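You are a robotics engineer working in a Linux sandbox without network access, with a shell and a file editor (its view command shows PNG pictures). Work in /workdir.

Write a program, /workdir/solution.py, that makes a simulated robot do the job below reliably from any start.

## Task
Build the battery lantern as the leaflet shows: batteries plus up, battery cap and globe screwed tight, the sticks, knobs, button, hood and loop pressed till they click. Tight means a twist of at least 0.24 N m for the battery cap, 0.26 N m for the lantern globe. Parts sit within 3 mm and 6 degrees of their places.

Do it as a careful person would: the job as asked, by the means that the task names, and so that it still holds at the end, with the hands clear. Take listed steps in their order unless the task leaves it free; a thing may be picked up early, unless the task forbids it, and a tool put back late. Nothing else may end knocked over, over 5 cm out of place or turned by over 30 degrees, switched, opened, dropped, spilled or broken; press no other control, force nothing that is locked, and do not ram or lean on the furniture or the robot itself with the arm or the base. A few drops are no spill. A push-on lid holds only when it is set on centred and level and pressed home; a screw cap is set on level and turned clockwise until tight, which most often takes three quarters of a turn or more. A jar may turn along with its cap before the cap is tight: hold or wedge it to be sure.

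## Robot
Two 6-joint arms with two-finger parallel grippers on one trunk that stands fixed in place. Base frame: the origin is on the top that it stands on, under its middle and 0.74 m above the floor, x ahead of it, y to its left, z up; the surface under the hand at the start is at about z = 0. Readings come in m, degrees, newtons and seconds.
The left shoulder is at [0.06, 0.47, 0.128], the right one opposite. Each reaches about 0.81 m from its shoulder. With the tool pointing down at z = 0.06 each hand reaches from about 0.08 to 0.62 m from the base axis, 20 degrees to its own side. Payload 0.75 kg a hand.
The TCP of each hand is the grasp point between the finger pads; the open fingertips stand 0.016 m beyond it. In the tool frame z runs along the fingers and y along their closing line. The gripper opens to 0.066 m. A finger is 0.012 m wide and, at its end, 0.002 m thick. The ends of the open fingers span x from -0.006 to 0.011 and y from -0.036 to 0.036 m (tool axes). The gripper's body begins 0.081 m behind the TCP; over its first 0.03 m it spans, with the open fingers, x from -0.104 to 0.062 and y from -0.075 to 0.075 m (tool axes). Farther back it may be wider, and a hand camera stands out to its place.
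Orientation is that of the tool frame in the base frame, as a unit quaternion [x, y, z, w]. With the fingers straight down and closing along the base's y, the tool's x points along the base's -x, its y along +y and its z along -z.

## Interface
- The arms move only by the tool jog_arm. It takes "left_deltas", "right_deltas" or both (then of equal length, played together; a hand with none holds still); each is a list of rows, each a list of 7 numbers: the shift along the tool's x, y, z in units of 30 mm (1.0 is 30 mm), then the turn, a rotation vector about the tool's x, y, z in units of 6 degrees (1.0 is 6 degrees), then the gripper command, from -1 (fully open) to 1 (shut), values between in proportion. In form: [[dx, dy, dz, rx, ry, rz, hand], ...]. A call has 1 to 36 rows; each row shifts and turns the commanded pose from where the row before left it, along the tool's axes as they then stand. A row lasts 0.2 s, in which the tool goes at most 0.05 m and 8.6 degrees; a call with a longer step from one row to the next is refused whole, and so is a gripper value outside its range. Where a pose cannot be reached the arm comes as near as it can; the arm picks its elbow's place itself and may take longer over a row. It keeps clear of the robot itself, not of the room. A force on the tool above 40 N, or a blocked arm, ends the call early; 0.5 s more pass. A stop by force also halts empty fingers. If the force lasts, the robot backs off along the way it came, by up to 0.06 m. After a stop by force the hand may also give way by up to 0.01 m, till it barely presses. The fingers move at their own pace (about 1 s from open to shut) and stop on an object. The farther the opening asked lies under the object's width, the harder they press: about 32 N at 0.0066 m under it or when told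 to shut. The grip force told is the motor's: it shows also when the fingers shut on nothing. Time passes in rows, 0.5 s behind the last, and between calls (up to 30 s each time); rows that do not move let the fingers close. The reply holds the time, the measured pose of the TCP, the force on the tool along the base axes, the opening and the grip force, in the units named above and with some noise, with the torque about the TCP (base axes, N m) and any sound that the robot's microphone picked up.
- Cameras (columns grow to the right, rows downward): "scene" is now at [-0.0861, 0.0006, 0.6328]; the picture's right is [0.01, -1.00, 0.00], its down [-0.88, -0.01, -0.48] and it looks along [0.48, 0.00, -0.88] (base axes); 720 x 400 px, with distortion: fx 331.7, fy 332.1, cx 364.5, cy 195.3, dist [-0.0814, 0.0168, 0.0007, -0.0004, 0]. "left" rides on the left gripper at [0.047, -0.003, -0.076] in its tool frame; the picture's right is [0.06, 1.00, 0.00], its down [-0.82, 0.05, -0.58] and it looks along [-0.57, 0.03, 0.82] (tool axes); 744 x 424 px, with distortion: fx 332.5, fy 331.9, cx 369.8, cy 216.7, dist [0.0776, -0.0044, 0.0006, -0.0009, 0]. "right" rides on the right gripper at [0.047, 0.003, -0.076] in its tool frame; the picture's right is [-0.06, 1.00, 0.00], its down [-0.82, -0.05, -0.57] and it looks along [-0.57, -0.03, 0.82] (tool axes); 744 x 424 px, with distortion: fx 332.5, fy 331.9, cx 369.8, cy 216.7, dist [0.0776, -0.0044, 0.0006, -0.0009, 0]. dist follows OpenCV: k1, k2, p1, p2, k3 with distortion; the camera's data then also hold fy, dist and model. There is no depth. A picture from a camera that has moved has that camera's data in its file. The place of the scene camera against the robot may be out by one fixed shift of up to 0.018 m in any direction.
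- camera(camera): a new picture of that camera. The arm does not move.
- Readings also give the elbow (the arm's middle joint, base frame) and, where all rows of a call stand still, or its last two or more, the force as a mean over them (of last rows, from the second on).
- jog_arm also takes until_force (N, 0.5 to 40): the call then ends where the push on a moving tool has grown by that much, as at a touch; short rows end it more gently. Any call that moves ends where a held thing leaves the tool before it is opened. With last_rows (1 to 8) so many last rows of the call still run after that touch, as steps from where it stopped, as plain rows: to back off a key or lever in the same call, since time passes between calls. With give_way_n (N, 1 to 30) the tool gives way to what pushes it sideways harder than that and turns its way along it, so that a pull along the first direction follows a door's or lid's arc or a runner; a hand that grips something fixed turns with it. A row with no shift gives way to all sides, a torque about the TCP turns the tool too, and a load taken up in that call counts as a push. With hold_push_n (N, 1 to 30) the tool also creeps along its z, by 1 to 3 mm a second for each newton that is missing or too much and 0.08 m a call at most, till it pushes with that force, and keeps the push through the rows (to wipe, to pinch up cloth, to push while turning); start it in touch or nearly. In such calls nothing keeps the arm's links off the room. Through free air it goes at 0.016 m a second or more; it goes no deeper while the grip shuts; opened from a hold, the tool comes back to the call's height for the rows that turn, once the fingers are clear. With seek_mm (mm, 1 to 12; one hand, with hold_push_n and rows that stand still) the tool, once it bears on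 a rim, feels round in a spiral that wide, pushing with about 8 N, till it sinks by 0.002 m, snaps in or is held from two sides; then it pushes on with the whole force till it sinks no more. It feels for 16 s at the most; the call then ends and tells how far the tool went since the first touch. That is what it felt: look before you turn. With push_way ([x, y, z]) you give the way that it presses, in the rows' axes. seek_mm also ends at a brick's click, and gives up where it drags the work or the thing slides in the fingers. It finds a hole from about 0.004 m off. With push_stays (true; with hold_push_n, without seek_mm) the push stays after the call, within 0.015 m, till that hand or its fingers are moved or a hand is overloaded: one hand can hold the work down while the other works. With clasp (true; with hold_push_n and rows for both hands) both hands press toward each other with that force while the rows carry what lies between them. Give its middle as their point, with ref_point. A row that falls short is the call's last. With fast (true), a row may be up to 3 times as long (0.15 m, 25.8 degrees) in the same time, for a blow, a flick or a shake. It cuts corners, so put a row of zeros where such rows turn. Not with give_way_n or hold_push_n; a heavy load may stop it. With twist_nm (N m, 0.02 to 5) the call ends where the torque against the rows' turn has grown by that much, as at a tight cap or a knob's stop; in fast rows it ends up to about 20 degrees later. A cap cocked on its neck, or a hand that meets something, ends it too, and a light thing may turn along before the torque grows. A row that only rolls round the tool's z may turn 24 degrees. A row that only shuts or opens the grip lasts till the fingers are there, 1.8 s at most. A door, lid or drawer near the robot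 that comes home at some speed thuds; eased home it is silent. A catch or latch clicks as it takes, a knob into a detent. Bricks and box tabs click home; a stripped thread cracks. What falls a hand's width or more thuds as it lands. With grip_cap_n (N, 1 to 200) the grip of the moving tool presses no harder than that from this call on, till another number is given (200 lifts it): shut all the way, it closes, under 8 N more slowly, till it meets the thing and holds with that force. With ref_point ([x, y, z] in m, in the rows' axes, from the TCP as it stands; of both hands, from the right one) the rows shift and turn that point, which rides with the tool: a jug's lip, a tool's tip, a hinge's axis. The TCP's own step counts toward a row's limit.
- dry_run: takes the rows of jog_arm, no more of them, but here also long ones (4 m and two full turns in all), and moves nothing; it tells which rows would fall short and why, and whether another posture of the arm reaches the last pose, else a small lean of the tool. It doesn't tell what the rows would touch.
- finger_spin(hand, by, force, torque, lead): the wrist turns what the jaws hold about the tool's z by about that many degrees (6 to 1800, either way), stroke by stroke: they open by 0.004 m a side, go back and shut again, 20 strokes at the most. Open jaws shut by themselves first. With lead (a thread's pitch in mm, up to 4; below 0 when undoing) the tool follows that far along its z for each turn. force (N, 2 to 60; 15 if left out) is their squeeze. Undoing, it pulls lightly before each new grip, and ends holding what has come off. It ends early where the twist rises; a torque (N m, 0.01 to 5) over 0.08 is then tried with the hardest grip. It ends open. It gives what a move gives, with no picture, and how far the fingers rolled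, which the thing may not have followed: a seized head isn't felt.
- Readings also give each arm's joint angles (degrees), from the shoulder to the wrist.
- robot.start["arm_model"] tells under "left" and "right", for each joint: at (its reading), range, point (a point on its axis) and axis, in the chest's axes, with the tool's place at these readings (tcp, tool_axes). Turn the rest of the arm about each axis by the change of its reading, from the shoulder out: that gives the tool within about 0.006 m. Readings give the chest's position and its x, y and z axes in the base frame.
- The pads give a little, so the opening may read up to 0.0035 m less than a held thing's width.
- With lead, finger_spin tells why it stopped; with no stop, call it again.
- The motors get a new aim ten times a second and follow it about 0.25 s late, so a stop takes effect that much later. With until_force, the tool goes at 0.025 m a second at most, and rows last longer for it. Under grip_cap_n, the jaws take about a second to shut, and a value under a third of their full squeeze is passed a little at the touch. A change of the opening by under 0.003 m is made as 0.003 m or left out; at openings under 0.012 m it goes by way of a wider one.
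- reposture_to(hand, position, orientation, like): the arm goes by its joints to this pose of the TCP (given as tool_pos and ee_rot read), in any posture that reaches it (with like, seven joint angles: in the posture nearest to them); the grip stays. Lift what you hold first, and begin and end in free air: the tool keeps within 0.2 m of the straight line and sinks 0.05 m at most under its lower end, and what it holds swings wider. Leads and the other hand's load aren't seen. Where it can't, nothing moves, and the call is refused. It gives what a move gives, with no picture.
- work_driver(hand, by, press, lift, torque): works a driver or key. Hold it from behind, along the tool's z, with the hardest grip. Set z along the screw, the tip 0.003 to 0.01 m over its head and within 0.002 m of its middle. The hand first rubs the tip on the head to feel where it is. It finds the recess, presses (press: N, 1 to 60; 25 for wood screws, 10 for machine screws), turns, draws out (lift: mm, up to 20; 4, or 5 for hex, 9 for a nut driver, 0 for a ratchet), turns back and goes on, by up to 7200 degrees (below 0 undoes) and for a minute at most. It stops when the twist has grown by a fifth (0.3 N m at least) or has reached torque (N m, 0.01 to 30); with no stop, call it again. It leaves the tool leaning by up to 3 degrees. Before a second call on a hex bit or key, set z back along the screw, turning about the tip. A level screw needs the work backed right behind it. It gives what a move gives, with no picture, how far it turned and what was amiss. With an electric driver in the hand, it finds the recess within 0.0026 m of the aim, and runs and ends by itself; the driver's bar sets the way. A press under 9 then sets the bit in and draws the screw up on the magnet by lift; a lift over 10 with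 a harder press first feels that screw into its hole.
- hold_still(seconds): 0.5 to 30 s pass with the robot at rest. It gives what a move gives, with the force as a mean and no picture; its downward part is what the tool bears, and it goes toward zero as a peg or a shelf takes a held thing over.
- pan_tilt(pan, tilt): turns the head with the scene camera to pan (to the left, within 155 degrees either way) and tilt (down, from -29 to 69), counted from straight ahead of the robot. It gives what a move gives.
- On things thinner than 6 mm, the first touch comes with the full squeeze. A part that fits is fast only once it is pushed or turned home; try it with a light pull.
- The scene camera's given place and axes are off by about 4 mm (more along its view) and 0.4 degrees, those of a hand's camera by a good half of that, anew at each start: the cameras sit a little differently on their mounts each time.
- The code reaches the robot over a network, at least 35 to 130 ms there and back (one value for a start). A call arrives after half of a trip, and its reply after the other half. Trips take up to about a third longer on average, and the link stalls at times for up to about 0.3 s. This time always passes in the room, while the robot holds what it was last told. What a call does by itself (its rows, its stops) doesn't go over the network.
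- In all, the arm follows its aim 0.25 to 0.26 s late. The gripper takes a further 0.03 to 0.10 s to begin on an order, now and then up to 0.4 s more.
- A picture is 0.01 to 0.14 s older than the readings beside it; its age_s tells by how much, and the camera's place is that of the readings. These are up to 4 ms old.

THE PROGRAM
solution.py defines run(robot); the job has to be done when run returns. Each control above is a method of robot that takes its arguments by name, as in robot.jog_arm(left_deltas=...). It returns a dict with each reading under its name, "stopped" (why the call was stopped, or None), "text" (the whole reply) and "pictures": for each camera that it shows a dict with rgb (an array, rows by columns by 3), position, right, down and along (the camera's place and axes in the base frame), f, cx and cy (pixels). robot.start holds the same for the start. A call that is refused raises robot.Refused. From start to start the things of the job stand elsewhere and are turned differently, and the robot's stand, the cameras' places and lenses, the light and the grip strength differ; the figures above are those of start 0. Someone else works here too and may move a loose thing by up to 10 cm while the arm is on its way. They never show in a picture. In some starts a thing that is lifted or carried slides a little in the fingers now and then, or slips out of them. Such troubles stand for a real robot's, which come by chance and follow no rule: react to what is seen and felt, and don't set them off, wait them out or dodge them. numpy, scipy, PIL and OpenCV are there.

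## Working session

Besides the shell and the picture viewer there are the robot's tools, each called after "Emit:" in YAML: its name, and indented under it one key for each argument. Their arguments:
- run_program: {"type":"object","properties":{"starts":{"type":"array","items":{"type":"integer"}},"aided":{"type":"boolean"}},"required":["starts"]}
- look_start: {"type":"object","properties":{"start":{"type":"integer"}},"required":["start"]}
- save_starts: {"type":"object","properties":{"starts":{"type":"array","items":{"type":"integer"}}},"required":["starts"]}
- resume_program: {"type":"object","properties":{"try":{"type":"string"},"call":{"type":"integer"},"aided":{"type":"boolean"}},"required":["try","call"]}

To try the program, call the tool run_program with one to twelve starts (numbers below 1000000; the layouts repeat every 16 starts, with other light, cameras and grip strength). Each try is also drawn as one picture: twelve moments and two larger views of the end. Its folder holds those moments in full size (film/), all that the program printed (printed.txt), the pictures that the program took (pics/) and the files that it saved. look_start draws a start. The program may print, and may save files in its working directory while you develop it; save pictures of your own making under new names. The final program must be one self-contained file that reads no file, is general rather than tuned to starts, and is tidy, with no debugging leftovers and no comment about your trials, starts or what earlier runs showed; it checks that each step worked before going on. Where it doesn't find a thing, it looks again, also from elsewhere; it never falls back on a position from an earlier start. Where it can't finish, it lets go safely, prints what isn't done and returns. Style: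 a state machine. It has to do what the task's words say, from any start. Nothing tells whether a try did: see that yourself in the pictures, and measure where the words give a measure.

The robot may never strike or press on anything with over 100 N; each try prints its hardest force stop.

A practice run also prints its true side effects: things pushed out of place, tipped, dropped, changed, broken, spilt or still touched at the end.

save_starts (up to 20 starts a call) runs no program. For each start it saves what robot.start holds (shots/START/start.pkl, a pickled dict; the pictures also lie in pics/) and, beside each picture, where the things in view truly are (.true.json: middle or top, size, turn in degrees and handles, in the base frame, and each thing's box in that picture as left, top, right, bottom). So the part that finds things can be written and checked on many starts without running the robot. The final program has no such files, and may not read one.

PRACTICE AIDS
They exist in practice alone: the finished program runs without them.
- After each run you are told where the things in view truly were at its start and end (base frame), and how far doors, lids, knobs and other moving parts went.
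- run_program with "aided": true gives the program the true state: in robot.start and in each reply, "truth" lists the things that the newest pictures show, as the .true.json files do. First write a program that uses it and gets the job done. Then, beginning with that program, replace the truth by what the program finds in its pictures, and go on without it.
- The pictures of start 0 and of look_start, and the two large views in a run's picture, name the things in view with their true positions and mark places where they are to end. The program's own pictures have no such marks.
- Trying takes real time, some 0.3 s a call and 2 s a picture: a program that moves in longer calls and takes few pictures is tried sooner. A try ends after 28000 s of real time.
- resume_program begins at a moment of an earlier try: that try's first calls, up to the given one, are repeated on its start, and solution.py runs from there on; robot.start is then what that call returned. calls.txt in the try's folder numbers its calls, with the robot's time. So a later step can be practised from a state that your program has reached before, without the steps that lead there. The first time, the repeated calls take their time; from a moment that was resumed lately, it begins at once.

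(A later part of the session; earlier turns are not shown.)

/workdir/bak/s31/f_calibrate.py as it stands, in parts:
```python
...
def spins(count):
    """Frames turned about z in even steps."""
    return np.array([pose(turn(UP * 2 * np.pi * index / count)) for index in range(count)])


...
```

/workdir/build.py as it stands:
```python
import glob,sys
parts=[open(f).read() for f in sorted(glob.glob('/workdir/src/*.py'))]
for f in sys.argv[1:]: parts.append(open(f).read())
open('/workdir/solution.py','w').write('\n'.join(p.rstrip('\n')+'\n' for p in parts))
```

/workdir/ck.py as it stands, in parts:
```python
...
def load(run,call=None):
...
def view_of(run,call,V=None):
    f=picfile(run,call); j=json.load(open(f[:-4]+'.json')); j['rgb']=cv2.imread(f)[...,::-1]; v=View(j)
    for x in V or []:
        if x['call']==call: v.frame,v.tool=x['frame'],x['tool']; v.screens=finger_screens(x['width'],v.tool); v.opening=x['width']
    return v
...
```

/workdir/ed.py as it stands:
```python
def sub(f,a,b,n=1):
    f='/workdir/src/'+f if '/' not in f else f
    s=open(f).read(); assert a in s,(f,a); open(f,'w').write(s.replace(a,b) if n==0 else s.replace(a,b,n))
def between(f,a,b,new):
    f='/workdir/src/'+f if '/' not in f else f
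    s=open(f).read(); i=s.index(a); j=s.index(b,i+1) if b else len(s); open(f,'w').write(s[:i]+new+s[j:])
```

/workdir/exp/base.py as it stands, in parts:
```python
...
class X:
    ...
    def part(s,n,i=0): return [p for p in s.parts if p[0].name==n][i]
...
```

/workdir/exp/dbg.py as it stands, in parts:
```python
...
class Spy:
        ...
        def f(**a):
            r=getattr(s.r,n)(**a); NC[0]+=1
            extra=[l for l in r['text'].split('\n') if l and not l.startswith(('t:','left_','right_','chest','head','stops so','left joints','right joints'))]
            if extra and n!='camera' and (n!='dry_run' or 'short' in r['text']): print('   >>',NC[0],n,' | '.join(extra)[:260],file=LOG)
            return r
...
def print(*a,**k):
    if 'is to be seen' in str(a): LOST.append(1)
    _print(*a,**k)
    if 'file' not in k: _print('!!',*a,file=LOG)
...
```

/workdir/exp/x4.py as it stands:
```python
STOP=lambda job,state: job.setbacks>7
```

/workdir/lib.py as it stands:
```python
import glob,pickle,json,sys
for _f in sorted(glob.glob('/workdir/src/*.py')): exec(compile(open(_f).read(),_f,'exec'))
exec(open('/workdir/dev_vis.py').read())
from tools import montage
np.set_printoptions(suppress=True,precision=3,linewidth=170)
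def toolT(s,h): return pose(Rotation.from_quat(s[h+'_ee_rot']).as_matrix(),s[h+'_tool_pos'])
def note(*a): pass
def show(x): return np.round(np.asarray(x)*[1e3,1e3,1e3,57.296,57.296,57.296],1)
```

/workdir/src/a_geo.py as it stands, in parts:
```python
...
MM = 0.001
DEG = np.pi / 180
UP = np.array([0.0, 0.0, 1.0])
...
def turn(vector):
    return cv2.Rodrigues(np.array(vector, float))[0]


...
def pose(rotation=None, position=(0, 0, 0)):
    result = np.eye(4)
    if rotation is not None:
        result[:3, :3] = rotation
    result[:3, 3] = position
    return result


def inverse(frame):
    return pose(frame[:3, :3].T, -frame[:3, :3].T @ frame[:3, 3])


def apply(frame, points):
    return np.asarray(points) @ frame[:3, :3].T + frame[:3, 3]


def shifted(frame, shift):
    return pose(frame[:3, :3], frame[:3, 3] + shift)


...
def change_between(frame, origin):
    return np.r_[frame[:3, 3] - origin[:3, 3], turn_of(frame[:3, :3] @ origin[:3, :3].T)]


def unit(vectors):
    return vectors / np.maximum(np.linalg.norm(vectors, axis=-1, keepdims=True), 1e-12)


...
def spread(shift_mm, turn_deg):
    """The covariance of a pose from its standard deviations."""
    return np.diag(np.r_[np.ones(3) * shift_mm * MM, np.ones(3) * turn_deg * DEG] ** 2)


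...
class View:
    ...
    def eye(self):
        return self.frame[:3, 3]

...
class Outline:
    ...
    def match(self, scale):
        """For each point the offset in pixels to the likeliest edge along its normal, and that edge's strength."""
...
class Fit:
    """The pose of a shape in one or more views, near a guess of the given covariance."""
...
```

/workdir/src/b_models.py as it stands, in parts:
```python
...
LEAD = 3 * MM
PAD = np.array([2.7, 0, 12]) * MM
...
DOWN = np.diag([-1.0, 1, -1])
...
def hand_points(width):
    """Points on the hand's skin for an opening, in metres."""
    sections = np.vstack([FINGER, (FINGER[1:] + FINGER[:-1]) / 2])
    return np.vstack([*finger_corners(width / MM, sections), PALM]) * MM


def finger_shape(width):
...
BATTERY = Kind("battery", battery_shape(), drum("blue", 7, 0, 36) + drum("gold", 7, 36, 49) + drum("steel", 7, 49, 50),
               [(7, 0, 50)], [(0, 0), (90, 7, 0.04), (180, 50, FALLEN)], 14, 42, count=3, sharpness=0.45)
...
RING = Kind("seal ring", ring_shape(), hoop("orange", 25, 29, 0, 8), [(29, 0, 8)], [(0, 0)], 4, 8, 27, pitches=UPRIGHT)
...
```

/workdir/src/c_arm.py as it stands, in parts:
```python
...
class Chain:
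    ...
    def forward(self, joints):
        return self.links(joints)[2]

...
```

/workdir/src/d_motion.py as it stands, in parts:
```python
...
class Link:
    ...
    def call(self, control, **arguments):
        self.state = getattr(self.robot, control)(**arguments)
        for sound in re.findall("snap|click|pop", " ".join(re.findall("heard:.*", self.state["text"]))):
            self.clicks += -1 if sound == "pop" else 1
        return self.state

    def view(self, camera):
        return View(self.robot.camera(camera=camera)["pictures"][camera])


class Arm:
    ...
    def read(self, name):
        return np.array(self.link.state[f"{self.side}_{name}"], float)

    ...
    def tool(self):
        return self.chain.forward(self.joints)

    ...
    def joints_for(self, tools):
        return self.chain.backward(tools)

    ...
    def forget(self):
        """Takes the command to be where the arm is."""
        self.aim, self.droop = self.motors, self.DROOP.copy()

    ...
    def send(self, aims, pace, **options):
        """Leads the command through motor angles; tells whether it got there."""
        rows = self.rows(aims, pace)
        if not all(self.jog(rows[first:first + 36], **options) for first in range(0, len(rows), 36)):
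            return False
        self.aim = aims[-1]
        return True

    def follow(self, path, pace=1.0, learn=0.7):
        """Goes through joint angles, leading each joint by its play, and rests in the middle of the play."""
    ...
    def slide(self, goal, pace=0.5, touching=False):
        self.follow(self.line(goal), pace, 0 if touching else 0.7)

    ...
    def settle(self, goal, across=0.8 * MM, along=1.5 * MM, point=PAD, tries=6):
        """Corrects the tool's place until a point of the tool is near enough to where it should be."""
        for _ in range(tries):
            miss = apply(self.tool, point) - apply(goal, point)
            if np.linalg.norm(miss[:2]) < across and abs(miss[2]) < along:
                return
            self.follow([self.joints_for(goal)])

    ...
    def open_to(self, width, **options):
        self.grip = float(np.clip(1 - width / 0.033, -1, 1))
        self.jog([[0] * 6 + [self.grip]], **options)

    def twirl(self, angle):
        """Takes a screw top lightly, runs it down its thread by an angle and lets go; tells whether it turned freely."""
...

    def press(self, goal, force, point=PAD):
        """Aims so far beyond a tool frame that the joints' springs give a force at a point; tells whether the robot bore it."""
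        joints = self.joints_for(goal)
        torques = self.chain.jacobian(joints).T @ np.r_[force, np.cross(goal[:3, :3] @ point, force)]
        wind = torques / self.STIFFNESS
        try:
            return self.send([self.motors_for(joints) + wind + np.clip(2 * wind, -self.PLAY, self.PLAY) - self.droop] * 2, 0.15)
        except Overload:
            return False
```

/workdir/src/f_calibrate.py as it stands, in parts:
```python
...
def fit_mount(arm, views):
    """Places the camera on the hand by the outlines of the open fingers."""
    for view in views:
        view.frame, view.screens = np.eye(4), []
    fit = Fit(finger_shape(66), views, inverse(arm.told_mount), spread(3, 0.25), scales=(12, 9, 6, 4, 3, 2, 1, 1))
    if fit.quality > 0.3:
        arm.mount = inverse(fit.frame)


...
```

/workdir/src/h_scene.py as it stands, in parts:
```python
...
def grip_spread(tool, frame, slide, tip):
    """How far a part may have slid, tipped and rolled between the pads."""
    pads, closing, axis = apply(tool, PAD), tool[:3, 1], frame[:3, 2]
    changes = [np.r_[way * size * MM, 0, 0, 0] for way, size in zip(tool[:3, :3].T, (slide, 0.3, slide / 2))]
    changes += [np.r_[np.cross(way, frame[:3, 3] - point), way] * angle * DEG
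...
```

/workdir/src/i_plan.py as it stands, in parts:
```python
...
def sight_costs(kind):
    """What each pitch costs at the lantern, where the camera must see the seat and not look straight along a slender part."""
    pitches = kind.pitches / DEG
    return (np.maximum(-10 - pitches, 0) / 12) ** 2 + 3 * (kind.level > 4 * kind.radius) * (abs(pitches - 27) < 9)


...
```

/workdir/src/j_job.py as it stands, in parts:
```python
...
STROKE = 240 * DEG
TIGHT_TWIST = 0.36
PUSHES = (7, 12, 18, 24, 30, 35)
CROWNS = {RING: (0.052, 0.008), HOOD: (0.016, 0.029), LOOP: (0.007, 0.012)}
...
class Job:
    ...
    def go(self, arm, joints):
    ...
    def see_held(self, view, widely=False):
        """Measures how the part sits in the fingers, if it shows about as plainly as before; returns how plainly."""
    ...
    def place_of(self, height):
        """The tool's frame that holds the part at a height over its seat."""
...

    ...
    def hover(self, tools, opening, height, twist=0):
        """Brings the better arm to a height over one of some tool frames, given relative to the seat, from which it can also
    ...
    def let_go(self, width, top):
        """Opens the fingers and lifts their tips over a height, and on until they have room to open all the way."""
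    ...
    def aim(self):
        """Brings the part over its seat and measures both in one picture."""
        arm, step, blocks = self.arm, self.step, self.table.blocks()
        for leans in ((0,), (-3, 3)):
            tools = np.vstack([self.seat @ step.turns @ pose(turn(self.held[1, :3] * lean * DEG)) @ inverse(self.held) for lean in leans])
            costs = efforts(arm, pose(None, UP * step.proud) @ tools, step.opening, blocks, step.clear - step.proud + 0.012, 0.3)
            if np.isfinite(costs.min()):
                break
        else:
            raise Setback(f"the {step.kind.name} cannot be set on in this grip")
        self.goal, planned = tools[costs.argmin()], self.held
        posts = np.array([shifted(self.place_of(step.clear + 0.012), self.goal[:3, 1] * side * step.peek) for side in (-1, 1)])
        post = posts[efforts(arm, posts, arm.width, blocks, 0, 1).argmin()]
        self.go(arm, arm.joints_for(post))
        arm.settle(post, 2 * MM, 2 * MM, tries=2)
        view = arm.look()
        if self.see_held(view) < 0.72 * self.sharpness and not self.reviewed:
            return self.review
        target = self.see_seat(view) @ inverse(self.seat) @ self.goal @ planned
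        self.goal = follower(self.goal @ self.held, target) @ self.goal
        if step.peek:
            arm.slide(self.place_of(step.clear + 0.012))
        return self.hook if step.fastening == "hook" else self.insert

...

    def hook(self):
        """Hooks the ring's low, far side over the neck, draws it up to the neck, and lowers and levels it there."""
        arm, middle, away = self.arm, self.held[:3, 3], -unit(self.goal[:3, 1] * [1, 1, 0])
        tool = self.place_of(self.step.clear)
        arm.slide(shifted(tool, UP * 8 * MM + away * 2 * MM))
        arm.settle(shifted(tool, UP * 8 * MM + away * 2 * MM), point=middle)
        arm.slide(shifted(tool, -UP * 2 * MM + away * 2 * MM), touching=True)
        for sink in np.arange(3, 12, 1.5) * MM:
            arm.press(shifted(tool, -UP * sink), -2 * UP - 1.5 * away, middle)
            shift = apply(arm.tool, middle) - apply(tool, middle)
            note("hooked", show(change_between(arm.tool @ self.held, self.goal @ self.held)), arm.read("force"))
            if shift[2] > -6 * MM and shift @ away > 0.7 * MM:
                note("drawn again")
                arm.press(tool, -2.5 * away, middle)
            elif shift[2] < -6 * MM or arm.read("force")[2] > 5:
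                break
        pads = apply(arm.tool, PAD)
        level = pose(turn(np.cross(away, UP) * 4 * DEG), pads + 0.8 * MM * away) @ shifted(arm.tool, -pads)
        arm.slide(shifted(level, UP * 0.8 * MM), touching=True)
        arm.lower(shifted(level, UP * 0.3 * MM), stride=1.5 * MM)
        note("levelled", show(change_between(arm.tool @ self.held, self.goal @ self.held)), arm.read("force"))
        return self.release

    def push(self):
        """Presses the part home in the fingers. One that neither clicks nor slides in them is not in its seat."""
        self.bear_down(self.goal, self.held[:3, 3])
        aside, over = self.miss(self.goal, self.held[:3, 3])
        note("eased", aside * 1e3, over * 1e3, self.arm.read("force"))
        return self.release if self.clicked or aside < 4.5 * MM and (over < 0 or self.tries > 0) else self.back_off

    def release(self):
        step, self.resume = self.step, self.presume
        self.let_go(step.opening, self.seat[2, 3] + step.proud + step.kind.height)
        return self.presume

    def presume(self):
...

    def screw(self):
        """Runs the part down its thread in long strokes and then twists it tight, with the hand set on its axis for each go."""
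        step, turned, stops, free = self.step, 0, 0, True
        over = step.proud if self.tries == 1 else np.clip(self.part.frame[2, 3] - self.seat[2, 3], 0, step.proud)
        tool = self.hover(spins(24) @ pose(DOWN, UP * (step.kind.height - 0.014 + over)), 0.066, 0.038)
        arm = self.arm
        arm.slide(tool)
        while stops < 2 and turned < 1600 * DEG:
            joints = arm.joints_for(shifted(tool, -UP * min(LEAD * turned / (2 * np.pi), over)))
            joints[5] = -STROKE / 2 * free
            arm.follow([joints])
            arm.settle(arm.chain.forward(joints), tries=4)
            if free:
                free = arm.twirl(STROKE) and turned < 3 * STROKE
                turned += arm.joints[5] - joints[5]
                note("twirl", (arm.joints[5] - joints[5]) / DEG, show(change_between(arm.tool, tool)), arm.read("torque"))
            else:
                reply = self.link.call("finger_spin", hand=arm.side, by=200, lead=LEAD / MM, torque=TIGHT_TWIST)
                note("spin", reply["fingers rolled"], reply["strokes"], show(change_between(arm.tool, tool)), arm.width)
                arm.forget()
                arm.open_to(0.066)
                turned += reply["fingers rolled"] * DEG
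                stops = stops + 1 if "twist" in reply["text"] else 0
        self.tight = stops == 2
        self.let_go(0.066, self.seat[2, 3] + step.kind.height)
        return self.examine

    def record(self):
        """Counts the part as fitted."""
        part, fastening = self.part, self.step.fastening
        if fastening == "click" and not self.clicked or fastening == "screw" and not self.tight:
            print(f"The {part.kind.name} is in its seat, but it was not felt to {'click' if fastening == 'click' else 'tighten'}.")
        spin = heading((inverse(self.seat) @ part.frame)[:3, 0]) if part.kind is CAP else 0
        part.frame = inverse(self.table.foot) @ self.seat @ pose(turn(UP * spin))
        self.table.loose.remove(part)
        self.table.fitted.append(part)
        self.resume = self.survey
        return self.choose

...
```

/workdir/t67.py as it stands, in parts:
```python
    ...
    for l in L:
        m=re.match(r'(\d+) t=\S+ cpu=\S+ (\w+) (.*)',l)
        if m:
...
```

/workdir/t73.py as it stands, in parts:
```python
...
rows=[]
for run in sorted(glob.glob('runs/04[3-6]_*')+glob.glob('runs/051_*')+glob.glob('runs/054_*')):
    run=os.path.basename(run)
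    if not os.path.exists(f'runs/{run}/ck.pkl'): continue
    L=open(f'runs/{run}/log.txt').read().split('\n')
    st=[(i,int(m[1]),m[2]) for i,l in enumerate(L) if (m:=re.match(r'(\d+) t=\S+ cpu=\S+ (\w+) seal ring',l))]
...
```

```bash
cd /workdir && for s in 112 106 102 105; do awk '/ hook seal ring/{f=1} f{print} / release seal/{if(f)exit}' runs/054_start$s/log.txt | cut -c1-150; done
```

```text
415 t=652 cpu=73 hook seal ring
   hooked [-0.8  0.1 14.2  0.2  0.2 -0. ] [0.5 0.3 0.5]
   hooked [-0.8  0.4 13.8  0.3  0.1 -0. ] [1.1 1.  1.3]
   hooked [-0.8  0.1 13.1  0.3  0.1 -0.1] [1.6 1.  1.6]
   hooked [-0.8  0.1 12.7  0.3  0.1 -0.1] [1.2 0.3 2. ]
   hooked [-0.9  0.7 11.1  0.3  0.  -0.1] [-0.2 -0.7  0.3]
   hooked [-0.7  0.5 10.3  0.3  0.  -0.1] [ 1.1 -0.7  2.3]
      v [-0.4 -0.7  1.5] [-0.7  0.1  0.4]
      v [-0.  -0.4  1.6] [0.1 1.6 0.9]
      v [ 0.1 -0.3  1.6] [ 0.1  0.2 -0.9]
   levelled [ 0.7 -0.5 14.  -1.4 -3.5 -0.1] [ 0.1  0.2 -0.9]
427 t=665 cpu=73 release seal ring
435 t=713 cpu=81 hook seal ring
   hooked [-0.2  1.1 16.1  0.3 -0.1 -0. ] [ 1.6 -0.9  1.9]
   hooked [-0.6  0.9 15.   0.2  0.2 -0. ] [-0.4 -3.6 -0.5]
   hooked [-0.6  1.1 14.7  0.2  0.2 -0. ] [ 1.  -1.1  0.4]
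   hooked [-0.   1.6 14.1  0.4  0.  -0. ] [ 0.5 -2.3  0.6]
   hooked [-0.1  1.6 13.3  0.4  0.  -0. ] [ 2.  -0.4  1.8]
   hooked [-0.2  1.8 12.5  0.4  0.  -0. ] [ 0.3 -1.8  2.7]
   levelled [ 0.7  1.1 15.  -1.7 -3.4  0.2] [-0.3 -1.4 -0.4]
450 t=732 cpu=81 release seal ring
435 t=720 cpu=113 hook seal ring
   hooked [-0.9  0.4 14.8  0.4  0.2 -0.1] [1.9 0.1 1.4]
   hooked [-1.   0.4 14.5  0.4  0.2 -0.1] [1.9 0.1 2.1]
   hooked [-0.9  0.2 14.1  0.4  0.2 -0.1] [ 0.8 -0.8  1.9]
   hooked [-0.7  0.2 11.4  0.4  0.2 -0.1] [ 1.5 -1.1  1.1]
   hooked [-1.   0.5 10.1  0.4  0.2 -0.1] [ 0.9 -0.8  2.1]
   hooked [-0.9  0.5  9.8  0.4  0.2 -0.1] [ 0.2 -1.2  4.9]
   levelled [-0.1 -1.  12.4 -2.3 -2.9  0.2] [ 0.2  1.4 -0.6]
447 t=734 cpu=113 release seal ring
418 t=700 cpu=101 hook seal ring
   hooked [-0.6  0.5 12.4  0.1  0.2  0. ] [ 0.6 -0.3  0.8]
   hooked [-0.8  0.3 12.3 -0.1  0.2  0.2] [ 1.5 -0.3  0.5]
   hooked [-0.6  1.1 11.4  0.1  0.2  0. ] [ 0.9 -1.4  2.2]
   hooked [-0.4  1.1 10.2  0.1  0.2  0. ] [ 0.  -0.2  1.2]
   hooked [-0.3  1.1  9.2  0.1  0.1 -0. ] [ 0.7 -1.1  4.5]
      v [ 0.  -0.3  0.8] [-1.7 -1.4 -1.1]
      v [-0.1 -0.1  0.5] [-0.7 -0.9  1.4]
   levelled [ 1.   0.5 11.9 -1.8 -3.6  0.4] [-0.7 -0.9  1.4]
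428 t=712 cpu=101 release seal ring
```

```bash
cd /workdir; grep -n "RING" bak/s29/i_plan.py bak/s31/i_plan.py bak/s35/i_plan.py bak/src_v1/*.py | cut -c1-200; sed -n 170,226p src/b_models.py | cut -c1-220
```

```text
bak/s29/i_plan.py:20:         Step(RING, CAP, AXIS, 28.5, "hook", 16, 16, 16),
bak/s31/i_plan.py:21:         Step(RING, CAP, AXIS, 28.5, "hook", 16, 14, 12, gap=18, tilt=6),
bak/s35/i_plan.py:21:         Step(RING, CAP, AXIS, 28.5, "hook", 16, 14, 15, gap=18, tilt=6),
bak/src_v1/b_models.py:189:RING = Kind("seal ring", ring_shape(), hoop("orange", 25, 29, 0, 8), [(29, 0, 8)], [(0, 0)], 4, 7, 27)
bak/src_v1/b_models.py:206:KINDS = (STICK, HOOD, GLOBE, CAP, RING, REFLECTOR, LOOP, BATTERY, *KNOBS)
bak/src_v1/i_plan.py:21:         Step(RING, CAP, AXIS, 28.5, 16, "hook", 16),

    The profile lists radius, bottom and top of its sections, and the rests are the ways it can stand or lie; those marked
    FALLEN come only after a mishap, and are told from the others by their edges alone. The fingers
    take it where it is `width` wide, with their pads `level` over its bottom and `aside` from its axis, at one of the pitches.
    Its sharpness is the least share of its edges that must be found in a picture.
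    """

    def __init__(self, name, shape, sketch, profile, rests, width, level, aside=0, count=1, sharpness=0.58, pitches=ALL_ROUND):
        self.name, self.shape, self.sketch, self.profile, self.count = name, shape, sketch, np.array(profile) * MM, count
        self.width, self.level, self.aside, self.opening = width * MM, level * MM, aside * MM, min(width + 14, 66) * MM
        self.pitches, self.sharpness = np.array(pitches) * DEG, sharpness
        self.radius, self.height = self.profile[:, 0].max(), self.profile[:, 2].max()
        self.middle = UP * self.height / 2
        self.rests = [resting(*rest) for rest in rests]
        self.points = np.vstack([circle(radius, z, 12) for radius, *ends in self.profile for z in ends])

    def placings(self, rest):
        """Frames of a rest with the part's middle over the origin, turned in every way that looks different."""
        turns = 12 if self in (FOOT, RACK, LOOP) or abs(rest[2, 2]) < 0.95 else 4 if self is CAP else 1
        return spins(turns) @ shifted(rest, -apply(rest, self.middle) * [1, 1, 0])

    def grasp(self, pitch):
        """The tool's frame in the part's frame, closing along y and pitched away from the part's top."""
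        rotation = turn([0, pitch, 0]) @ DOWN
        return pose(rotation, [0, self.aside, self.level] - rotation @ PAD)


def knob_kind(name, tint, tone, radius):
    return Kind(name, knob_shape(tint, radius), drum(tone, radius, 0, 15), [(radius, 0, 15)],
                [(0, 0), (90, radius, FALLEN)], 2 * radius, 9)


KNOBS = [knob_kind("black knob", DARK, "black", 9.55), knob_kind("red button", RED, "red", 7.35),
         knob_kind("white knob", PALE, "white", 9.55)]
BATTERY = Kind("battery", battery_shape(), drum("blue", 7, 0, 36) + drum("gold", 7, 36, 49) + drum("steel", 7, 49, 50),
               [(7, 0, 50)], [(0, 0), (90, 7, 0.04), (180, 50, FALLEN)], 14, 42, count=3, sharpness=0.45)
CAP = Kind("battery cap", cap_shape(), drum("black", 29, 0, 28.5) + drum("black", 24, 28.5, 44.5)
           + sum((drum("white", 6.6, 44.5, 44.6, at) for at in SOCKETS), []), [(29, 0, 28.5), (24, 28.5, 44.6)],
           [(0, 0), (107.3, 36.2, FALLEN), (180, 44.6, FALLEN)], 58, 18)
RING = Kind("seal ring", ring_shape(), hoop("orange", 25, 29, 0, 8), [(29, 0, 8)], [(0, 0)], 4, 8, 27, pitches=UPRIGHT)
STICK = Kind("led stick", stick_shape(), drum("yellow", 5.9, 17, 66) + drum("steel", 6.8, 8.7, 17),
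             [(2, 0, 8.7), (6.8, 8.7, 17), (5.9, 17, 66)], [(0, 1), (90, 7, 0.1)], 11.8, 58, count=3)
REFLECTOR = Kind("reflector cap", reflector_shape(), drum("steel", 22, 0, 9.5) + drum("steel", 6, 9.5, 20),
                 [(22, 0, 9.5), (6, 9.5, 20)], [(0, 0), (146.7, 20, FALLEN), (180, 20, FALLEN)], 44, 6.5)
GLOBE = Kind("globe", globe_shape(), drum("glass", 27.5, 11, 88) + hoop("green", 25.5, 28.3, 0, 11),
             [(28.2, 0, 88)], [(90.4, 28.2), (0, 0, FALLEN), (180, 88, FALLEN)], 55.2, 64, sharpness=0.35)
HOOD = Kind("hood", hood_shape(), drum("green", 35.6, 7, 10) + drum("green", 14.8, 10, 29),
            [(26, 0, 7), (35.6, 7, 10), (25, 10, 14), (14.8, 14, 29), (3.9, 29, 37)], [(0, 0)], 29.6, 24.5, pitches=UPRIGHT)
LOOP = Kind("carry loop", loop_shape(), drum("black", 8.8, 0, 12) + hoop("black", 11, 15, -2, 2, BOW),
            [(8.8, 0, 12), (15.1, 20, 30), (8, 30, 40.5)], [(100.5, 10.3), (0, 0, 0.2)], 17.6, 8, pitches=(*SIDEWAYS, *UPRIGHT[3:9]))
FOOT = Kind("foot", foot_shape(), [("green", np.array([(x, y, z) for x in (-55, 55) for y in (-43, 43) for z in (6, 19)]) * MM)]
            + drum("green", 28, 19, 54, NECK) + drum("black", 23, 54, 54.1, NECK), [(60, 0, 54)], [(0, 0)], 0, 0)
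HOLDERS = [(0, y) for y in (-48, 0, 48)]
WELLS = [(-44, y) for y in (-48, 0, 48)]
RACK = Kind("rack", None, sum([drum("yellow", 5.9, 28, 77, at) for at in HOLDERS] + [drum("black", 9, 10, 20, at) for at in HOLDERS]
                              + [drum("black", 11, 10, 31.5, at) for at in WELLS], []), [(7, 20, 90)], [(0, 0)], 0, 0)
KINDS = (STICK, HOOD, GLOBE, CAP, RING, REFLECTOR, LOOP, BATTERY, *KNOBS)
```

```bash
cd /workdir && for r in runs/04[3-6]_* runs/051_* runs/054_*; do awk -v R=${r: 5} '/^[0-9]+ t=/{pp=p; p=s; s=$4; n=$5" "$6} /^!! Setback.*(left the tool|not in the fingers)/{print R,n,pp,p,s,substr($0,index($0,"row"),8)}' $r/log.txt; done; cat > t74.py <<'E'
from ck import *
import glob,re
S=[1e3,1e3,1e3,57.3,57.3,57.3]
np.set_printoptions(suppress=True,precision=1,linewidth=200)
for r in sorted(glob.glob('runs/046_*')+glob.glob('runs/051_*')+glob.glob('runs/054_*')):
    run=r.replace('runs/','')
    L=open(f'runs/{run}/log.txt').read().split('\n')
    st=[(i,int(m[1]),m[2],m[3]) for i,l in enumerate(L) if (m:=re.match(r'(\d+) t=\S+ cpu=\S+ (\w+) (.*)',l))]
    for n,(i,c,s,k) in enumerate(st[:-2]):
        if s=='aim' and st[n+1][2]=='review':
            job,V=load(run,c)
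            pic=[x for x in L[i+1:i+8] if '[pic' in x]; view=view_of(run,int(pic[0].split()[1]),V)
            after=[l for l in L[st[n+1][0]:st[n+2][0]] if 'held ' in l and '>>' not in l and '!!' not in l]
            kind,guess=job.step.kind,view.tool@job.held
            fit = Fit(kind.shape, view, guess, grip_spread(view.tool, guess, 2, 3))
            pads = apply(view.tool, PAD)
            tilted = [pose(turn(view.tool[:3, 1] * angle * DEG), pads) @ shifted(guess, -pads) for angle in range(-24, 25, 8)]
            b = max([Fit(kind.shape, view, frame, grip_spread(view.tool, frame, 6, 6), search=20) for frame in tilted],key=lambda f:f.quality)
            ch=lambda f:change_between(inverse(view.tool)@f.frame,job.held)*S
            print(run,k,round(job.sharpness,2),'local',round(fit.quality,2),ch(fit),'wide',round(b.quality,2),ch(b),'| true',after[0][8:60] if after else None,flush=True)
E
python t74.py
```

```text
046_start76 led stick take review aim row 8 (l
046_start76 led stick push back_off review row 31 (
046_start84 black knob take review aim row 5 (l
046_start84 seal ring plan approach take row 4 (l
051_start81 globe  take review aim row 6 (r
051_start81 hood  insert back_off review row 11 (
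051_start89 reflector cap take review aim row 12 (
051_start90 led stick take review aim row 6 (l
051_start90 led stick aim review aim row 19 (
051_start92 red button take review aim row 14 (
051_start92 led stick take review aim row 5 (l
051_start95 battery  take review aim row 31 (
051_start96 led stick take review aim row 13 (
051_start97 battery  take review aim row 8 (l
051_start97 battery  take review aim row 5 (l
051_start97 battery  take review put_down row 4 (l
054_start101 battery  take review put_down row 9 (l
054_start101 globe  take review aim row 8 (r
054_start102 battery  review aim review row 11 (
054_start106 globe  take review put_down row 8 (r
054_start109 seal ring take review aim row 5 (r
054_start99 white knob take review aim row 12 (
054_start99 led stick aim review aim row 7 (l
054_start99 led stick review aim review row 14 (
046_start76 led stick 0.94 local 0.21 [ 0.4  0.4  1.1 -0.5  1.  -0.2] wide 0.29 [ 0.8 -0.8  3.3  0.3  2.5  0.6] | true 0.23 43 [14.1  0.  21.7  0.4 24.4 -0.2] 0.0104
046_start76 carry loop 0.9 local 0.55 [ 1.1  0.1  1.7 -7.1  1.5  4.1] wide 0.97 [  1.1   0.2   1.7 -12.3  -0.2   6.6] | true 0.91 110 [  1.    0.    1.4 -12.3  -0.3   7. ] 0.016
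046_start77 battery 0.97 local 0.62 [-0.7 -0.4  0.1  0.4 -1.  -0.1] wide 0.75 [-21.9   0.1   0.6   0.  -24.2   0.2] | true 0.94 78 [ 0.2 -0.2 -0.3  0.2 -0.2  0. ] 0.0129
046_start77 battery 0.91 local 0.55 [-1.1 -0.3  0.   0.4 -1.6  2. ] wide 0.7 [-20.8   0.3  -1.4  -0.  -23.6  -0.6] | true 0.86 69 [ 0.1  0.2 -0.1 -0.2 -0.   0. ] 0.0129
046_start77 globe 0.26 local 0.11 [ 1.5  0.6  0.2 -0.2  0.2 -0.4] wide 0.2 [ 1.5  0.5  1.3  3.3  4.2 -4.4] | true 0.25 269 [-0.1  0.6 -0.9  1.8 -0.9 -2.7] 0.055
046_start79 battery 0.81 local 0.53 [-1.4 -0.5  0.1  0.6 -1.4 -0.6] wide 0.64 [-10.1   0.   -3.1  -0.7 -12.    3.3] | true 0.81 64 [-0.2  0.1 -0.4 -0.1 -0.1 -0. ] 0.0128
046_start79 battery 0.92 local 0.63 [ 1.8  0.1  0.1 -0.9  3.1  3.6] wide 0.76 [ 1.2  0.1  1.   0.3 -7.9 -0.4] | true 0.96 62 [-0.3 -0.   0.7 -0.1  0.1  0.1] 0.0128
046_start80 battery 0.96 local 0.56 [-0.4  0.3  0.2  0.  -0.4  0.8] wide 0.56 [-0.4  0.3  0.3 -0.  -0.4  0.7] | true 0.96 75 [ 0.1  0.1 -0.  -0.1  0.   0. ] 0.0126
046_start80 battery 0.87 local 0.53 [-0.1 -0.1 -0.6  0.1 -0.4  0.2] wide 0.75 [-25.    0.1  -3.1   0.3 -28.6  -1.9] | true 0.84 67 [ 0.2 -0.   0.1  0.   0.1  0. ] 0.0129
046_start80 led stick 0.74 local 0.47 [ 1.6 -0.2 -0.9  0.3  1.8  0.3] wide 0.49 [ -5.   -0.2   5.2   0.1 -11.4  -0.6] | true 0.75 74 [ 0.  -0.1  0.1 -0.  -0.3 -0.3] 0.0104
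046_start82 battery 0.91 local 0.62 [-0.   0.2  0.1 -0.3 -0.1 -0. ] wide 0.65 [-20.3  -0.2   0.2   0.1 -22.6   1.1] | true 0.85 71 [ 0.2  0.   0.3 -0.1  0.2  0.1] 0.0129
046_start82 battery 0.92 local 0.56 [-0.5 -0.3  0.3  0.3 -1.   0.6] wide 0.73 [-20.1   0.4  -3.7  -0.5 -22.7   0.9] | true 0.9 74 [ 0.3 -0.  -0.4 -0.  -0.  -0. ] 0.0129
046_start82 globe 0.49 local 0.32 [ 0.3  0.   0.4  0.1  0.3 -0.1] wide 0.32 [ 0.3  0.   0.4  0.1  0.4 -0.1] | true 0.47 268 [-0.1 -0.1  0.1  0.  -0.   0. ] 0.0548
046_start83 battery 0.96 local 0.69 [-0.3 -0.1  0.1  0.2 -0.5  0.2] wide 0.72 [-2.7 -0.1 -0.5  0.2 -4.7  0.8] | true 0.95 81 [ 0.2  0.  -0.1 -0.1 -0.1  0. ] 0.0129
046_start83 led stick 0.7 local 0.44 [ 0.1  0.   0.   0.2 -0.   1.2] wide 0.44 [ 2.5  0.1 -2.6 -2.3  6.1 -5.1] | true 0.75 72 [-0.2 -0.1  0.6 -0.2 -0.5 -0.7] 0.0104
046_start84 battery 0.93 local 0.49 [-0.7 -0.1  0.5  0.  -1.  -0.8] wide 0.49 [-20.3   0.1  -2.8  -0.3 -23.7   0.5] | true 0.94 73 [ 0.3 -0.2 -0.2  0.2 -0.  -0.1] 0.0127
046_start87 battery 0.96 local 0.65 [-0.3 -0.6  0.2  0.9 -0.5  0.9] wide 0.66 [-0.5 -0.6  0.3  0.8 -0.6  0.7] | true 0.96 75 [ 0.2  0.  -0.1 -0.  -0.   0. ] 0.0129
046_start87 battery 0.85 local 0.59 [-0.1 -0.3 -0.1  0.3  0.1  0. ] wide 0.56 [ 0.4 -0.3 -1.9  0.4  0.   0.1] | true 0.84 65 [-0.2 -0.1 -0.3  0.2 -0.   0. ] 0.0129
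051_start81 battery 0.86 local 0.59 [-0.2 -0.5  0.1  0.6 -0.4  0.6] wide 0.65 [-1.1 -0.2  0.5  0.3 -1.5 -1.1] | true 0.86 69 [ 0.1 -0.   0.2  0.   0.1  0. ] 0.0127
051_start88 battery 0.88 local 0.62 [ 0.6  0.   0.4 -0.   0.9  0. ] wide 0.79 [-21.2  -0.    0.1   0.3 -23.8  -0.6] | true 0.89 70 [ 0.4  0.1 -0.2 -0.  -0.   0. ] 0.0127
051_start88 battery 0.86 local 0.53 [-1.  -0.3  0.2  0.4 -1.6  2.7] wide 0.67 [-20.3   0.   -3.3   0.1 -24.   -0.2] | true 0.85 67 [ 0.1  0.   0.2  0.  -0.   0. ] 0.0127
051_start89 battery 0.98 local 0.49 [ 0.3 -0.3  0.3  0.3  0.6  0. ] wide 0.76 [-21.7   0.1  -0.8  -0.1 -24.2  -0.3] | true 0.94 69 [ 0.2 -0.4  0.7  0.5 -0.4  0.2] 0.0129
051_start90 led stick 0.93 local 0.54 [ 0.5  0.7  0.9 -1.4  0.6 -0.2] wide 1.0 [ 4.6  0.8  5.8  0.6  8.2 -1.1] | true 0.88 63 [ 3.   0.6  7.3  0.9  7.3 -0.9] 0.0105
051_start91 battery 0.79 local 0.51 [-0.3 -0.2  0.2  0.3 -0.4  0.5] wide 0.58 [-2.4 -0.6 -0.9  0.8 -3.8 -3. ] | true 0.83 75 [ 0.1  0.  -0.  -0.1  0.   0. ] 0.0127
051_start91 battery 0.95 local 0.45 [-1.8  1.2 -0.1 -1.3 -2.7 -2. ] wide 0.98 [-22.4   0.7   1.   -0.9 -24.3  -0.2] | true 0.95 72 [ 0.1 -0.  -0.1  0.  -0.   0. ] 0.0127
051_start92 globe 0.31 local 0.2 [-1.9  0.  -1.3 -1.4 -2.   1.8] wide 0.45 [ 6.3 -0.1  2.8  1.3  6.3 -1.9] | true 0.31 177 [ 2.9  0.2  0.4 -1.2  3.   1.2] 0.0549
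051_start93 battery 0.94 local 0.55 [-0.9 -0.2  0.4  0.2 -1.1 -0.2] wide 0.57 [-1.  -0.2  0.9  0.2 -1.  -0.3] | true 0.96 66 [ 0.3 -0.  -0.4 -0.  -0.2 -0.2] 0.0128
051_start94 battery 0.94 local 0.62 [ 0.9  0.3 -0.1 -0.2  1.2 -1.1] wide 0.63 [-22.5   0.2   0.7  -0.1 -24.3   0. ] | true 0.94 71 [ 0.1 -0.  -0.1  0.  -0.1 -0. ] 0.0127
051_start94 battery 0.83 local 0.45 [-0.4 -0.2  0.1  0.3 -0.7  0.8] wide 0.91 [-22.3   0.9   1.3  -1.1 -24.2   0.6] | true 0.87 73 [ 0.2 -0.1  0.   0.   0.  -0. ] 0.0127
051_start95 battery 0.79 local 0.53 [-0.2 -0.5  0.3  0.5  0.1  0.1] wide 0.83 [-17.5   0.   -5.4   1.4 -21.2  -3.4] | true 0.84 64 [-0.2 -0.  -0.4  0.  -0.2 -0.1] 0.0126
051_start96 battery 0.91 local 0.53 [-0.4 -0.3  0.3  0.6 -0.5  0.9] wide 0.62 [-0.5 -0.   0.6  0.3 -0.5  0.7] | true 0.9 73 [ 0.2  0.   0.  -0.   0.   0. ] 0.0128
051_start96 led stick 0.74 local 0.43 [ 0.3  0.  -0.1 -0.   0.3  0.2] wide 0.4 [ 0.3 -0.  -0.8 -0.1 -0.3 -0.2] | true 0.75 71 [ 0.1  0.2 -0.1 -0.2 -0.1  0. ] 0.0104
051_start97 battery 0.9 local 0.39 [ 1.7 -0.4  0.4  0.4  2.6 -0.1] wide 0.71 [-19.8  -0.7  -2.9   0.8 -23.2  -0.2] | true 0.84 71 [ 0.1 -0.  -0.4 -0.1 -0.1 -0.1] 0.0129
051_start98 battery 0.84 local 0.5 [ 2.1  0.7  0.4 -1.1  2.4  1.8] wide 0.7 [-16.3  -0.4  -8.6   0.  -21.8   0.7] | true 0.94 66 [ 0.5  0.1 -0.5 -0.1 -0.  -0. ] 0.0126
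054_start101 battery 0.86 local 0.6 [-0.8 -0.6 -0.2  0.7 -1.5  2.4] wide 0.75 [-22.9  -0.   -1.4  -0.5 -26.    3.2] | true 0.86 70 [-0.1  0.   0.   0.  -0.   0. ] 0.0129
054_start102 battery 0.79 local 0.49 [-0.2 -0.4  0.5  0.4 -0.3  0.1] wide 0.57 [ -6.9  -0.8  -2.6   0.9 -12.   -2.7] | true None
054_start102 battery 0.81 local 0.49 [-0.   0.7 -0.1 -0.8 -0.3 -0.4] wide 0.92 [-20.7   0.5   0.6  -0.6 -23.    0.2] | true 0.81 73 [ 0.2  0.   0.1 -0.1  0.  -0. ] 0.0128
054_start102 carry loop 0.86 local 0.49 [ 0.1 -0.2  0.3 -0.3 -0.9  0.1] wide 0.95 [ 0.  -0.1 -0.1  5.7 -4.5 -3.6] | true 0.91 111 [ 0.1 -0.1 -0.3  5.7 -4.6 -3.8] 0.0166
054_start104 battery 0.81 local 0.48 [-0.9 -0.2  1.   0.2 -1.1  0.3] wide 0.51 [-1.3 -0.2  2.5  0.3 -0.8  1.3] | true 0.81 72 [ 0.1  0.   0.4 -0.1  0.2  0.2] 0.0127
054_start105 battery 0.95 local 0.6 [-0.3 -0.3 -0.   0.4 -0.2  0. ] wide 0.78 [-21.   -0.    0.3   0.  -22.8  -0.2] | true 0.95 71 [ 0.  -0.  -0.   0.  -0.1 -0. ] 0.0128
054_start106 battery 0.97 local 0.69 [-0.5  0.1  0.4  0.  -0.5  0.5] wide 0.69 [-0.5  0.1  0.5 -0.  -0.5  0.5] | true 0.97 73 [ 0.1  0.  -0.1 -0.  -0.   0. ] 0.0127
054_start109 battery 0.99 local 0.67 [ 0.5 -0.2  0.4  0.3  0.6 -0.6] wide 0.84 [-20.6   0.1   0.8   0.5 -22.8  -2.1] | true 0.96 74 [ 0.3  0.1 -0.3 -0.2 -0.1 -0. ] 0.0129
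054_start109 battery 0.95 local 0.66 [ 0.8 -0.2 -0.7  0.3  1.2 -1.2] wide 0.99 [-21.4  -0.   -0.8  -0.  -24.1  -0. ] | true 0.88 80 [ 0.   0.1 -0.2 -0.1 -0.1  0. ] 0.0129
054_start109 battery 0.92 local 0.41 [-1.1 -0.3  0.2  0.3 -1.4  0.5] wide 0.53 [-20.6  -0.   -1.9   0.  -23.5  -0. ] | true 0.93 72 [ 0.2  0.1 -0.2 -0.1 -0.1 -0. ] 0.0129
054_start112 battery 0.91 local 0.63 [-0.1 -0.2  0.1  0.4 -0.3  0.3] wide 0.63 [-0.1 -0.2  0.1  0.4 -0.3  0.3] | true 0.93 77 [ 0.1  0.1  0.2 -0.1  0.1  0. ] 0.013
054_start112 battery 0.95 local 0.37 [-0.3 -0.1  0.1  0.2 -0.4  0.3] wide 0.47 [ 2.5 -0.3  0.2  1.   4.1  2.5] | true 0.95 78 [ 0.1  0.   0.  -0.  -0.   0. ] 0.0126
054_start112 battery 0.9 local 0.61 [-0.4  0.  -0.1  0.  -0.9  0.4] wide 0.89 [-20.9   0.1  -0.4  -0.1 -23.7  -0.2] | true 0.89 75 [ 0.5 -0.1 -0.3  0.1 -0.  -0. ] 0.013
054_start112 led stick 0.78 local 0.31 [ 3.2  0.3 -1.3 -0.2  2.9  0.3] wide 0.33 [ 29.6  -0.8 -15.7   4.2  27.2   5.8] | true 0.8 74 [-0.   0.2  0.2 -0.1 -0.1  0. ] 0.0104
054_start90 led stick 0.74 local 0.31 [ 0.3 -0.1  0.1  0.1  0.2 -0. ] wide 0.32 [ 0.7 -0.1 -0.1  0.1  1.3  0.1] | true 0.81 71 [0.1 0.1 0.3 0.  0.3 0.4] 0.0105
054_start99 led stick 0.78 local 0.51 [ 0.   0.1 -0.1 -0.1 -0.1  0.1] wide 0.58 [ 1.2  0.2 -2.7 -0.3  1.9 -0.6] | true 0.81 73 [-0.1  0.2  0.4 -0.2 -0.3 -0.2] 0.0106
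054_start99 led stick 0.95 local 0.26 [ 0.1 -0.1 -0.9 -0.8 -1.   0.5] wide 0.98 [10.  -0.3 14.3  0.1 16.   0.2] | true None
```

```bash
cd /workdir && cp -r src bak/s38 && cat > tmp/p.py <<'E'
from ed import *
sub('src/f_calibrate.py','''    fit = Fit(finger_shape(66), views, inverse(arm.told_mount), spread(3, 0.25), scales=(12, 9, 6, 4, 3, 2, 1, 1))
''','''    shape, told = finger_shape(66), inverse(arm.told_mount)
    fit = max((Fit(shape, views, told, spread(3, 0.25), start=shifted(told, shift), scales=(12, 9, 6, 4, 3, 2, 1, 1))
               for shift in np.vstack([np.zeros(3), np.eye(3), -np.eye(3)]) * 3.5 * MM), key=lambda fit: fit.quality)
''')
sub('src/d_motion.py','''    def press(self, goal, force, point=PAD):''','''    def wring(self, torque):
        """Takes a screw top firmly, turns it in small steps and lets go; tells whether the twist, read at rest, rose to a torque."""
        self.open_to(0)
        for _ in range(16):
            self.send([self.aim + [0, 0, 0, 0, 0, 2 * DEG]] * 3, 1)
            twist = self.read("torque")[2]
            note("   wring", self.joints[5] / DEG, twist, self.read("force"))
            if twist > torque:
                break
        self.open_to(0.066)
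        return twist > torque

    def press(self, goal, force, point=PAD):''')
sub('src/j_job.py','TIGHT_TWIST = 0.36\n','SNUG_TWIST, TIGHT_TWIST = 0.36, 0.44\n')
between('src/j_job.py','    def screw(self):','    def record(self):','''    def screw(self):
        """Runs the part down its thread in long strokes, twists it snug and wrings it tight, with the hand set on its axis for each go."""
        step, turned, free, snug = self.step, 0, True, False
        over = step.proud if self.tries == 1 else np.clip(self.part.frame[2, 3] - self.seat[2, 3], 0, step.proud)
        tool = self.hover(spins(24) @ pose(DOWN, UP * (step.kind.height - 0.014 + over)), 0.066, 0.038)
        arm = self.arm
        arm.slide(tool)
        while not self.tight and turned < 1600 * DEG:
            joints = arm.joints_for(shifted(tool, -UP * min(LEAD * turned / (2 * np.pi), over)))
            joints[5] = -STROKE / 2 * free
            arm.follow([joints])
            arm.settle(arm.chain.forward(joints), tries=4)
            if free:
                free = arm.twirl(STROKE) and turned < 3 * STROKE
                turned += arm.joints[5] - joints[5]
                note("twirl", (arm.joints[5] - joints[5]) / DEG, show(change_between(arm.tool, tool)), arm.read("torque"))
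            elif snug:
                self.tight, snug, turned = arm.wring(TIGHT_TWIST), False, turned + STROKE / 2
            else:
                reply = self.link.call("finger_spin", hand=arm.side, by=200, lead=LEAD / MM, torque=SNUG_TWIST)
                note("spin", reply["fingers rolled"], reply["strokes"], show(change_between(arm.tool, tool)), arm.width)
                arm.forget()
                arm.open_to(0.066)
                turned, snug = turned + reply["fingers rolled"] * DEG, "twist" in reply["text"]
        self.let_go(0.066, self.seat[2, 3] + step.kind.height)
        return self.examine

''')
between('src/j_job.py','    def hook(self):','    def push(self):','''    def hook(self):
        """Hooks the ring's low, far side over the neck, draws it up to the neck, and lowers and levels it there. The inner fingertip
        stays on or over the neck's rim, lest it wedge, and the ring's near side ends well under it, lest it cock as it falls."""
        arm, middle, away = self.arm, self.held[:3, 3], -unit(self.goal[:3, 1] * [1, 1, 0])
        tool, near_side = self.place_of(self.step.clear), apply(self.held, [0, RING.aside, 0])
        rim = (tool @ self.held)[2, 3]

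        def lowered(depth, tips_over):
            tips = apply(arm.tool, hand_points(arm.width))[:, 2].min()
            note("hooked", (apply(arm.tool, near_side)[2] - rim) * 1e3, (tips - rim) * 1e3, show(change_between(arm.tool @ self.held, self.goal @ self.held)), arm.read("force"))
            return apply(arm.tool, near_side)[2] < rim - depth or tips < rim + tips_over or arm.read("force")[2] > 5

        arm.slide(shifted(tool, UP * 8 * MM + away * 2 * MM))
        arm.settle(shifted(tool, UP * 8 * MM + away * 2 * MM), point=middle)
        arm.slide(shifted(tool, -UP * 1 * MM + away * 2 * MM), touching=True)
        for sink in np.arange(2, 14, 1.5) * MM:
            arm.press(shifted(tool, -UP * sink), -2 * UP - 1.5 * away, middle)
            shift = apply(arm.tool, middle) - apply(tool, middle)
            if shift[2] > -6 * MM and shift @ away > 0.7 * MM:
                note("drawn again")
                arm.press(tool, -2.5 * away, middle)
            elif lowered(2.5 * MM, 1.2 * MM):
                break
        pads = apply(arm.tool, PAD)
        level = pose(turn(np.cross(away, UP) * 4 * DEG), pads + 0.8 * MM * away) @ shifted(arm.tool, -pads)
        arm.slide(shifted(level, UP * 0.8 * MM), touching=True)
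        note("level")
        for sink in np.arange(0, 9, 1) * MM:
            if lowered(3.7 * MM, -0.5 * MM):
                break
            arm.press(shifted(level, -UP * sink), -1 * UP, middle)
        note("levelled", show(change_between(arm.tool @ self.held, self.goal @ self.held)), arm.read("force"))
        return self.release

''')
sub('src/j_job.py','''        if self.see_held(view) < 0.72 * self.sharpness and not self.reviewed:''','''        if self.see_held(view) < (0.35 if step.kind is BATTERY else 0.72) * self.sharpness and not self.reviewed:''')
sub('src/i_plan.py','''    """What each pitch costs at the lantern, where the camera must see the seat and not look straight along a slender part."""
    pitches = kind.pitches / DEG
    return (np.maximum(-10 - pitches, 0) / 12) ** 2 + 3 * (kind.level > 4 * kind.radius) * (abs(pitches - 27) < 9)''','''    """What each pitch costs at the lantern, where the camera must see the seat and not look straight along a slender part, and
    where a slanting fingertip would keep the ring from sinking."""
    pitches = kind.pitches / DEG
    slender = kind.level > 4 * kind.radius
    return (np.maximum(-10 - pitches, 0) / 12) ** 2 + 3 * slender * (abs(pitches - 27) < 9) + (kind is RING) * (pitches / 12) ** 2''')
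E
cat ed.py; PYTHONPATH=. python tmp/p.py && sed -n 60,135p src/i_plan.py | cut -c1-200; grep -n "UPRIGHT =" src/*.py
```

```text
def sub(f,a,b,n=1):
    f='/workdir/src/'+f if '/' not in f else f
    s=open(f).read(); assert a in s,(f,a); open(f,'w').write(s.replace(a,b) if n==0 else s.replace(a,b,n))
def between(f,a,b,new):
    f='/workdir/src/'+f if '/' not in f else f
    s=open(f).read(); i=s.index(a); j=s.index(b,i+1) if b else len(s); open(f,'w').write(s[:i]+new+s[j:])


def table_grasps(kind, frames, count=36):
    """For each frame and pitch, the tool frames that take a part resting there, with the fingers closing level."""
    sideways = np.cross(UP, frames[:, :3, 2])
    if np.linalg.norm(sideways[0]) < 0.7:
        return frames[:, None, None] @ spins(2 if kind is LOOP else count) @ grasps_of(kind)[:, None]
    rolls = [pose(turn(UP * (heading(way @ frame[:3, :3]) - np.pi / 2))) for frame, way in zip(frames, sideways)]
    return (frames @ rolls)[:, None, None] @ spins(2) @ grasps_of(kind)[:, None]


def seat_costs(arm, step, seat, blocks):
    tools = shifted(seat, UP * step.proud) @ step.turns @ grasps_of(step.kind)[:, None]
    return efforts(arm, tools, step.opening, blocks, step.clear - step.proud + 0.012, 0.3).min(1) + sight_costs(step.kind)


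def next_seat(table, step):
    """The free seat that would be hardest to fill last."""
    base = table.frame_of(step.base)
    taken = [(table.foot @ part.frame)[:3, 3] for part in table.has(step.kind)]
    seats = [pose(table.foot[:3, :3], (base @ seat)[:3, 3]) for seat in step.seats]
    free = [seat for seat in seats if all(np.linalg.norm(seat[:3, 3] - place) > 0.01 for place in taken)]

    def hardness(seat):
        blocks = table.blocks() + [Block(other, *section) for other in free if other is not seat for section in step.kind.profile]
        return min(seat_costs(arm, step, seat, blocks).min() for arm in table.arms)

    return max(free, key=hardness) if len(free) > 1 else free[0]


def free_spots(table, part, near, count=10):
    """Places on the bare table with room for a part, spread out and as near as can be to some points."""
    spots = np.array([(x, y, 0) for x in np.arange(0, 0.5, 0.02) for y in np.arange(-0.5, 0.5, 0.02)])
    size = max(part.kind.radius, part.kind.height / 2)
    spare = clearance(spots[:, None] + 0.004 * UP, table.blocks(part), 0.1)[:, 0] - size
    costs = np.max([np.linalg.norm((spots - point)[:, :2], axis=1) for point in near], 0) + 2 * np.maximum(0.04 - spare, 0)
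    costs[(spare < 0.012) | (np.linalg.norm(spots, axis=1) < 0.11)] = np.inf
    chosen = []
    while len(chosen) < count and np.isfinite(costs.min()):
        chosen.append(spots[costs.argmin()])
        costs[np.linalg.norm(spots - chosen[-1], axis=1) < 0.045] = np.inf
    return chosen


def home_ground(arm):
    """The point of the table where an arm has the most freedom."""
    return arm.chain.shoulder * [1, 0.5, 0] + [0.26, 0, 0]


def table_rests(kind, spots):
    """Arrays of frames in which a part can be left at some spots: first standing, if it is steady, and then lying."""
    if kind is not STICK:
        yield np.array([pose(None, spot) for spot in spots])
    for rest in [rest for rest, _ in kind.rests if abs(rest[2, 2]) < 0.35]:
        yield np.concatenate([pose(None, spot) @ kind.placings(rest) for spot in spots[:6]])


def laying_tools(kind, held, rests, lean):
    """The tool frames that hold a part on the table in some rests, or leaning from them by an angle."""
    frames = rests[:, None] @ spins(24 if abs(rests[0, 2, 2]) > 0.95 else 2) @ pose(turn([0, lean, 0]))
    frames[..., 2, 3] -= (frames[..., 2, :3] @ kind.points.T).min(-1) + frames[..., 2, 3] if lean else 0
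    return (frames @ inverse(squared(held))).reshape(-1, 4, 4)


def lean_of(frame):
    return np.arccos(np.clip(frame[2, 2], -1, 1))


class Move:
    """A way to handle a part: the arm, its tool's frame in the part's frame, the fingers' opening, and either the stop at
    which the part is put down for a new grip, or the stroke by which it is shoved, or neither if it goes to its seat."""

    def __init__(self, arm, grasp, opening, stop=None, stroke=None):
        self.arm, self.grasp, self.opening, self.stop, self.stroke = arm, grasp, opening, stop, stroke


src/b_models.py:163:UPRIGHT = (-55, -45, -30, -20, -10, 0, 10, 20, 30, 38, 45, 55)
```

```bash
cd /workdir && python build.py exp/dbg.py exp/x4.py && python -c "import ast;ast.parse(open('solution.py').read())"
```

```text
(no output)
```

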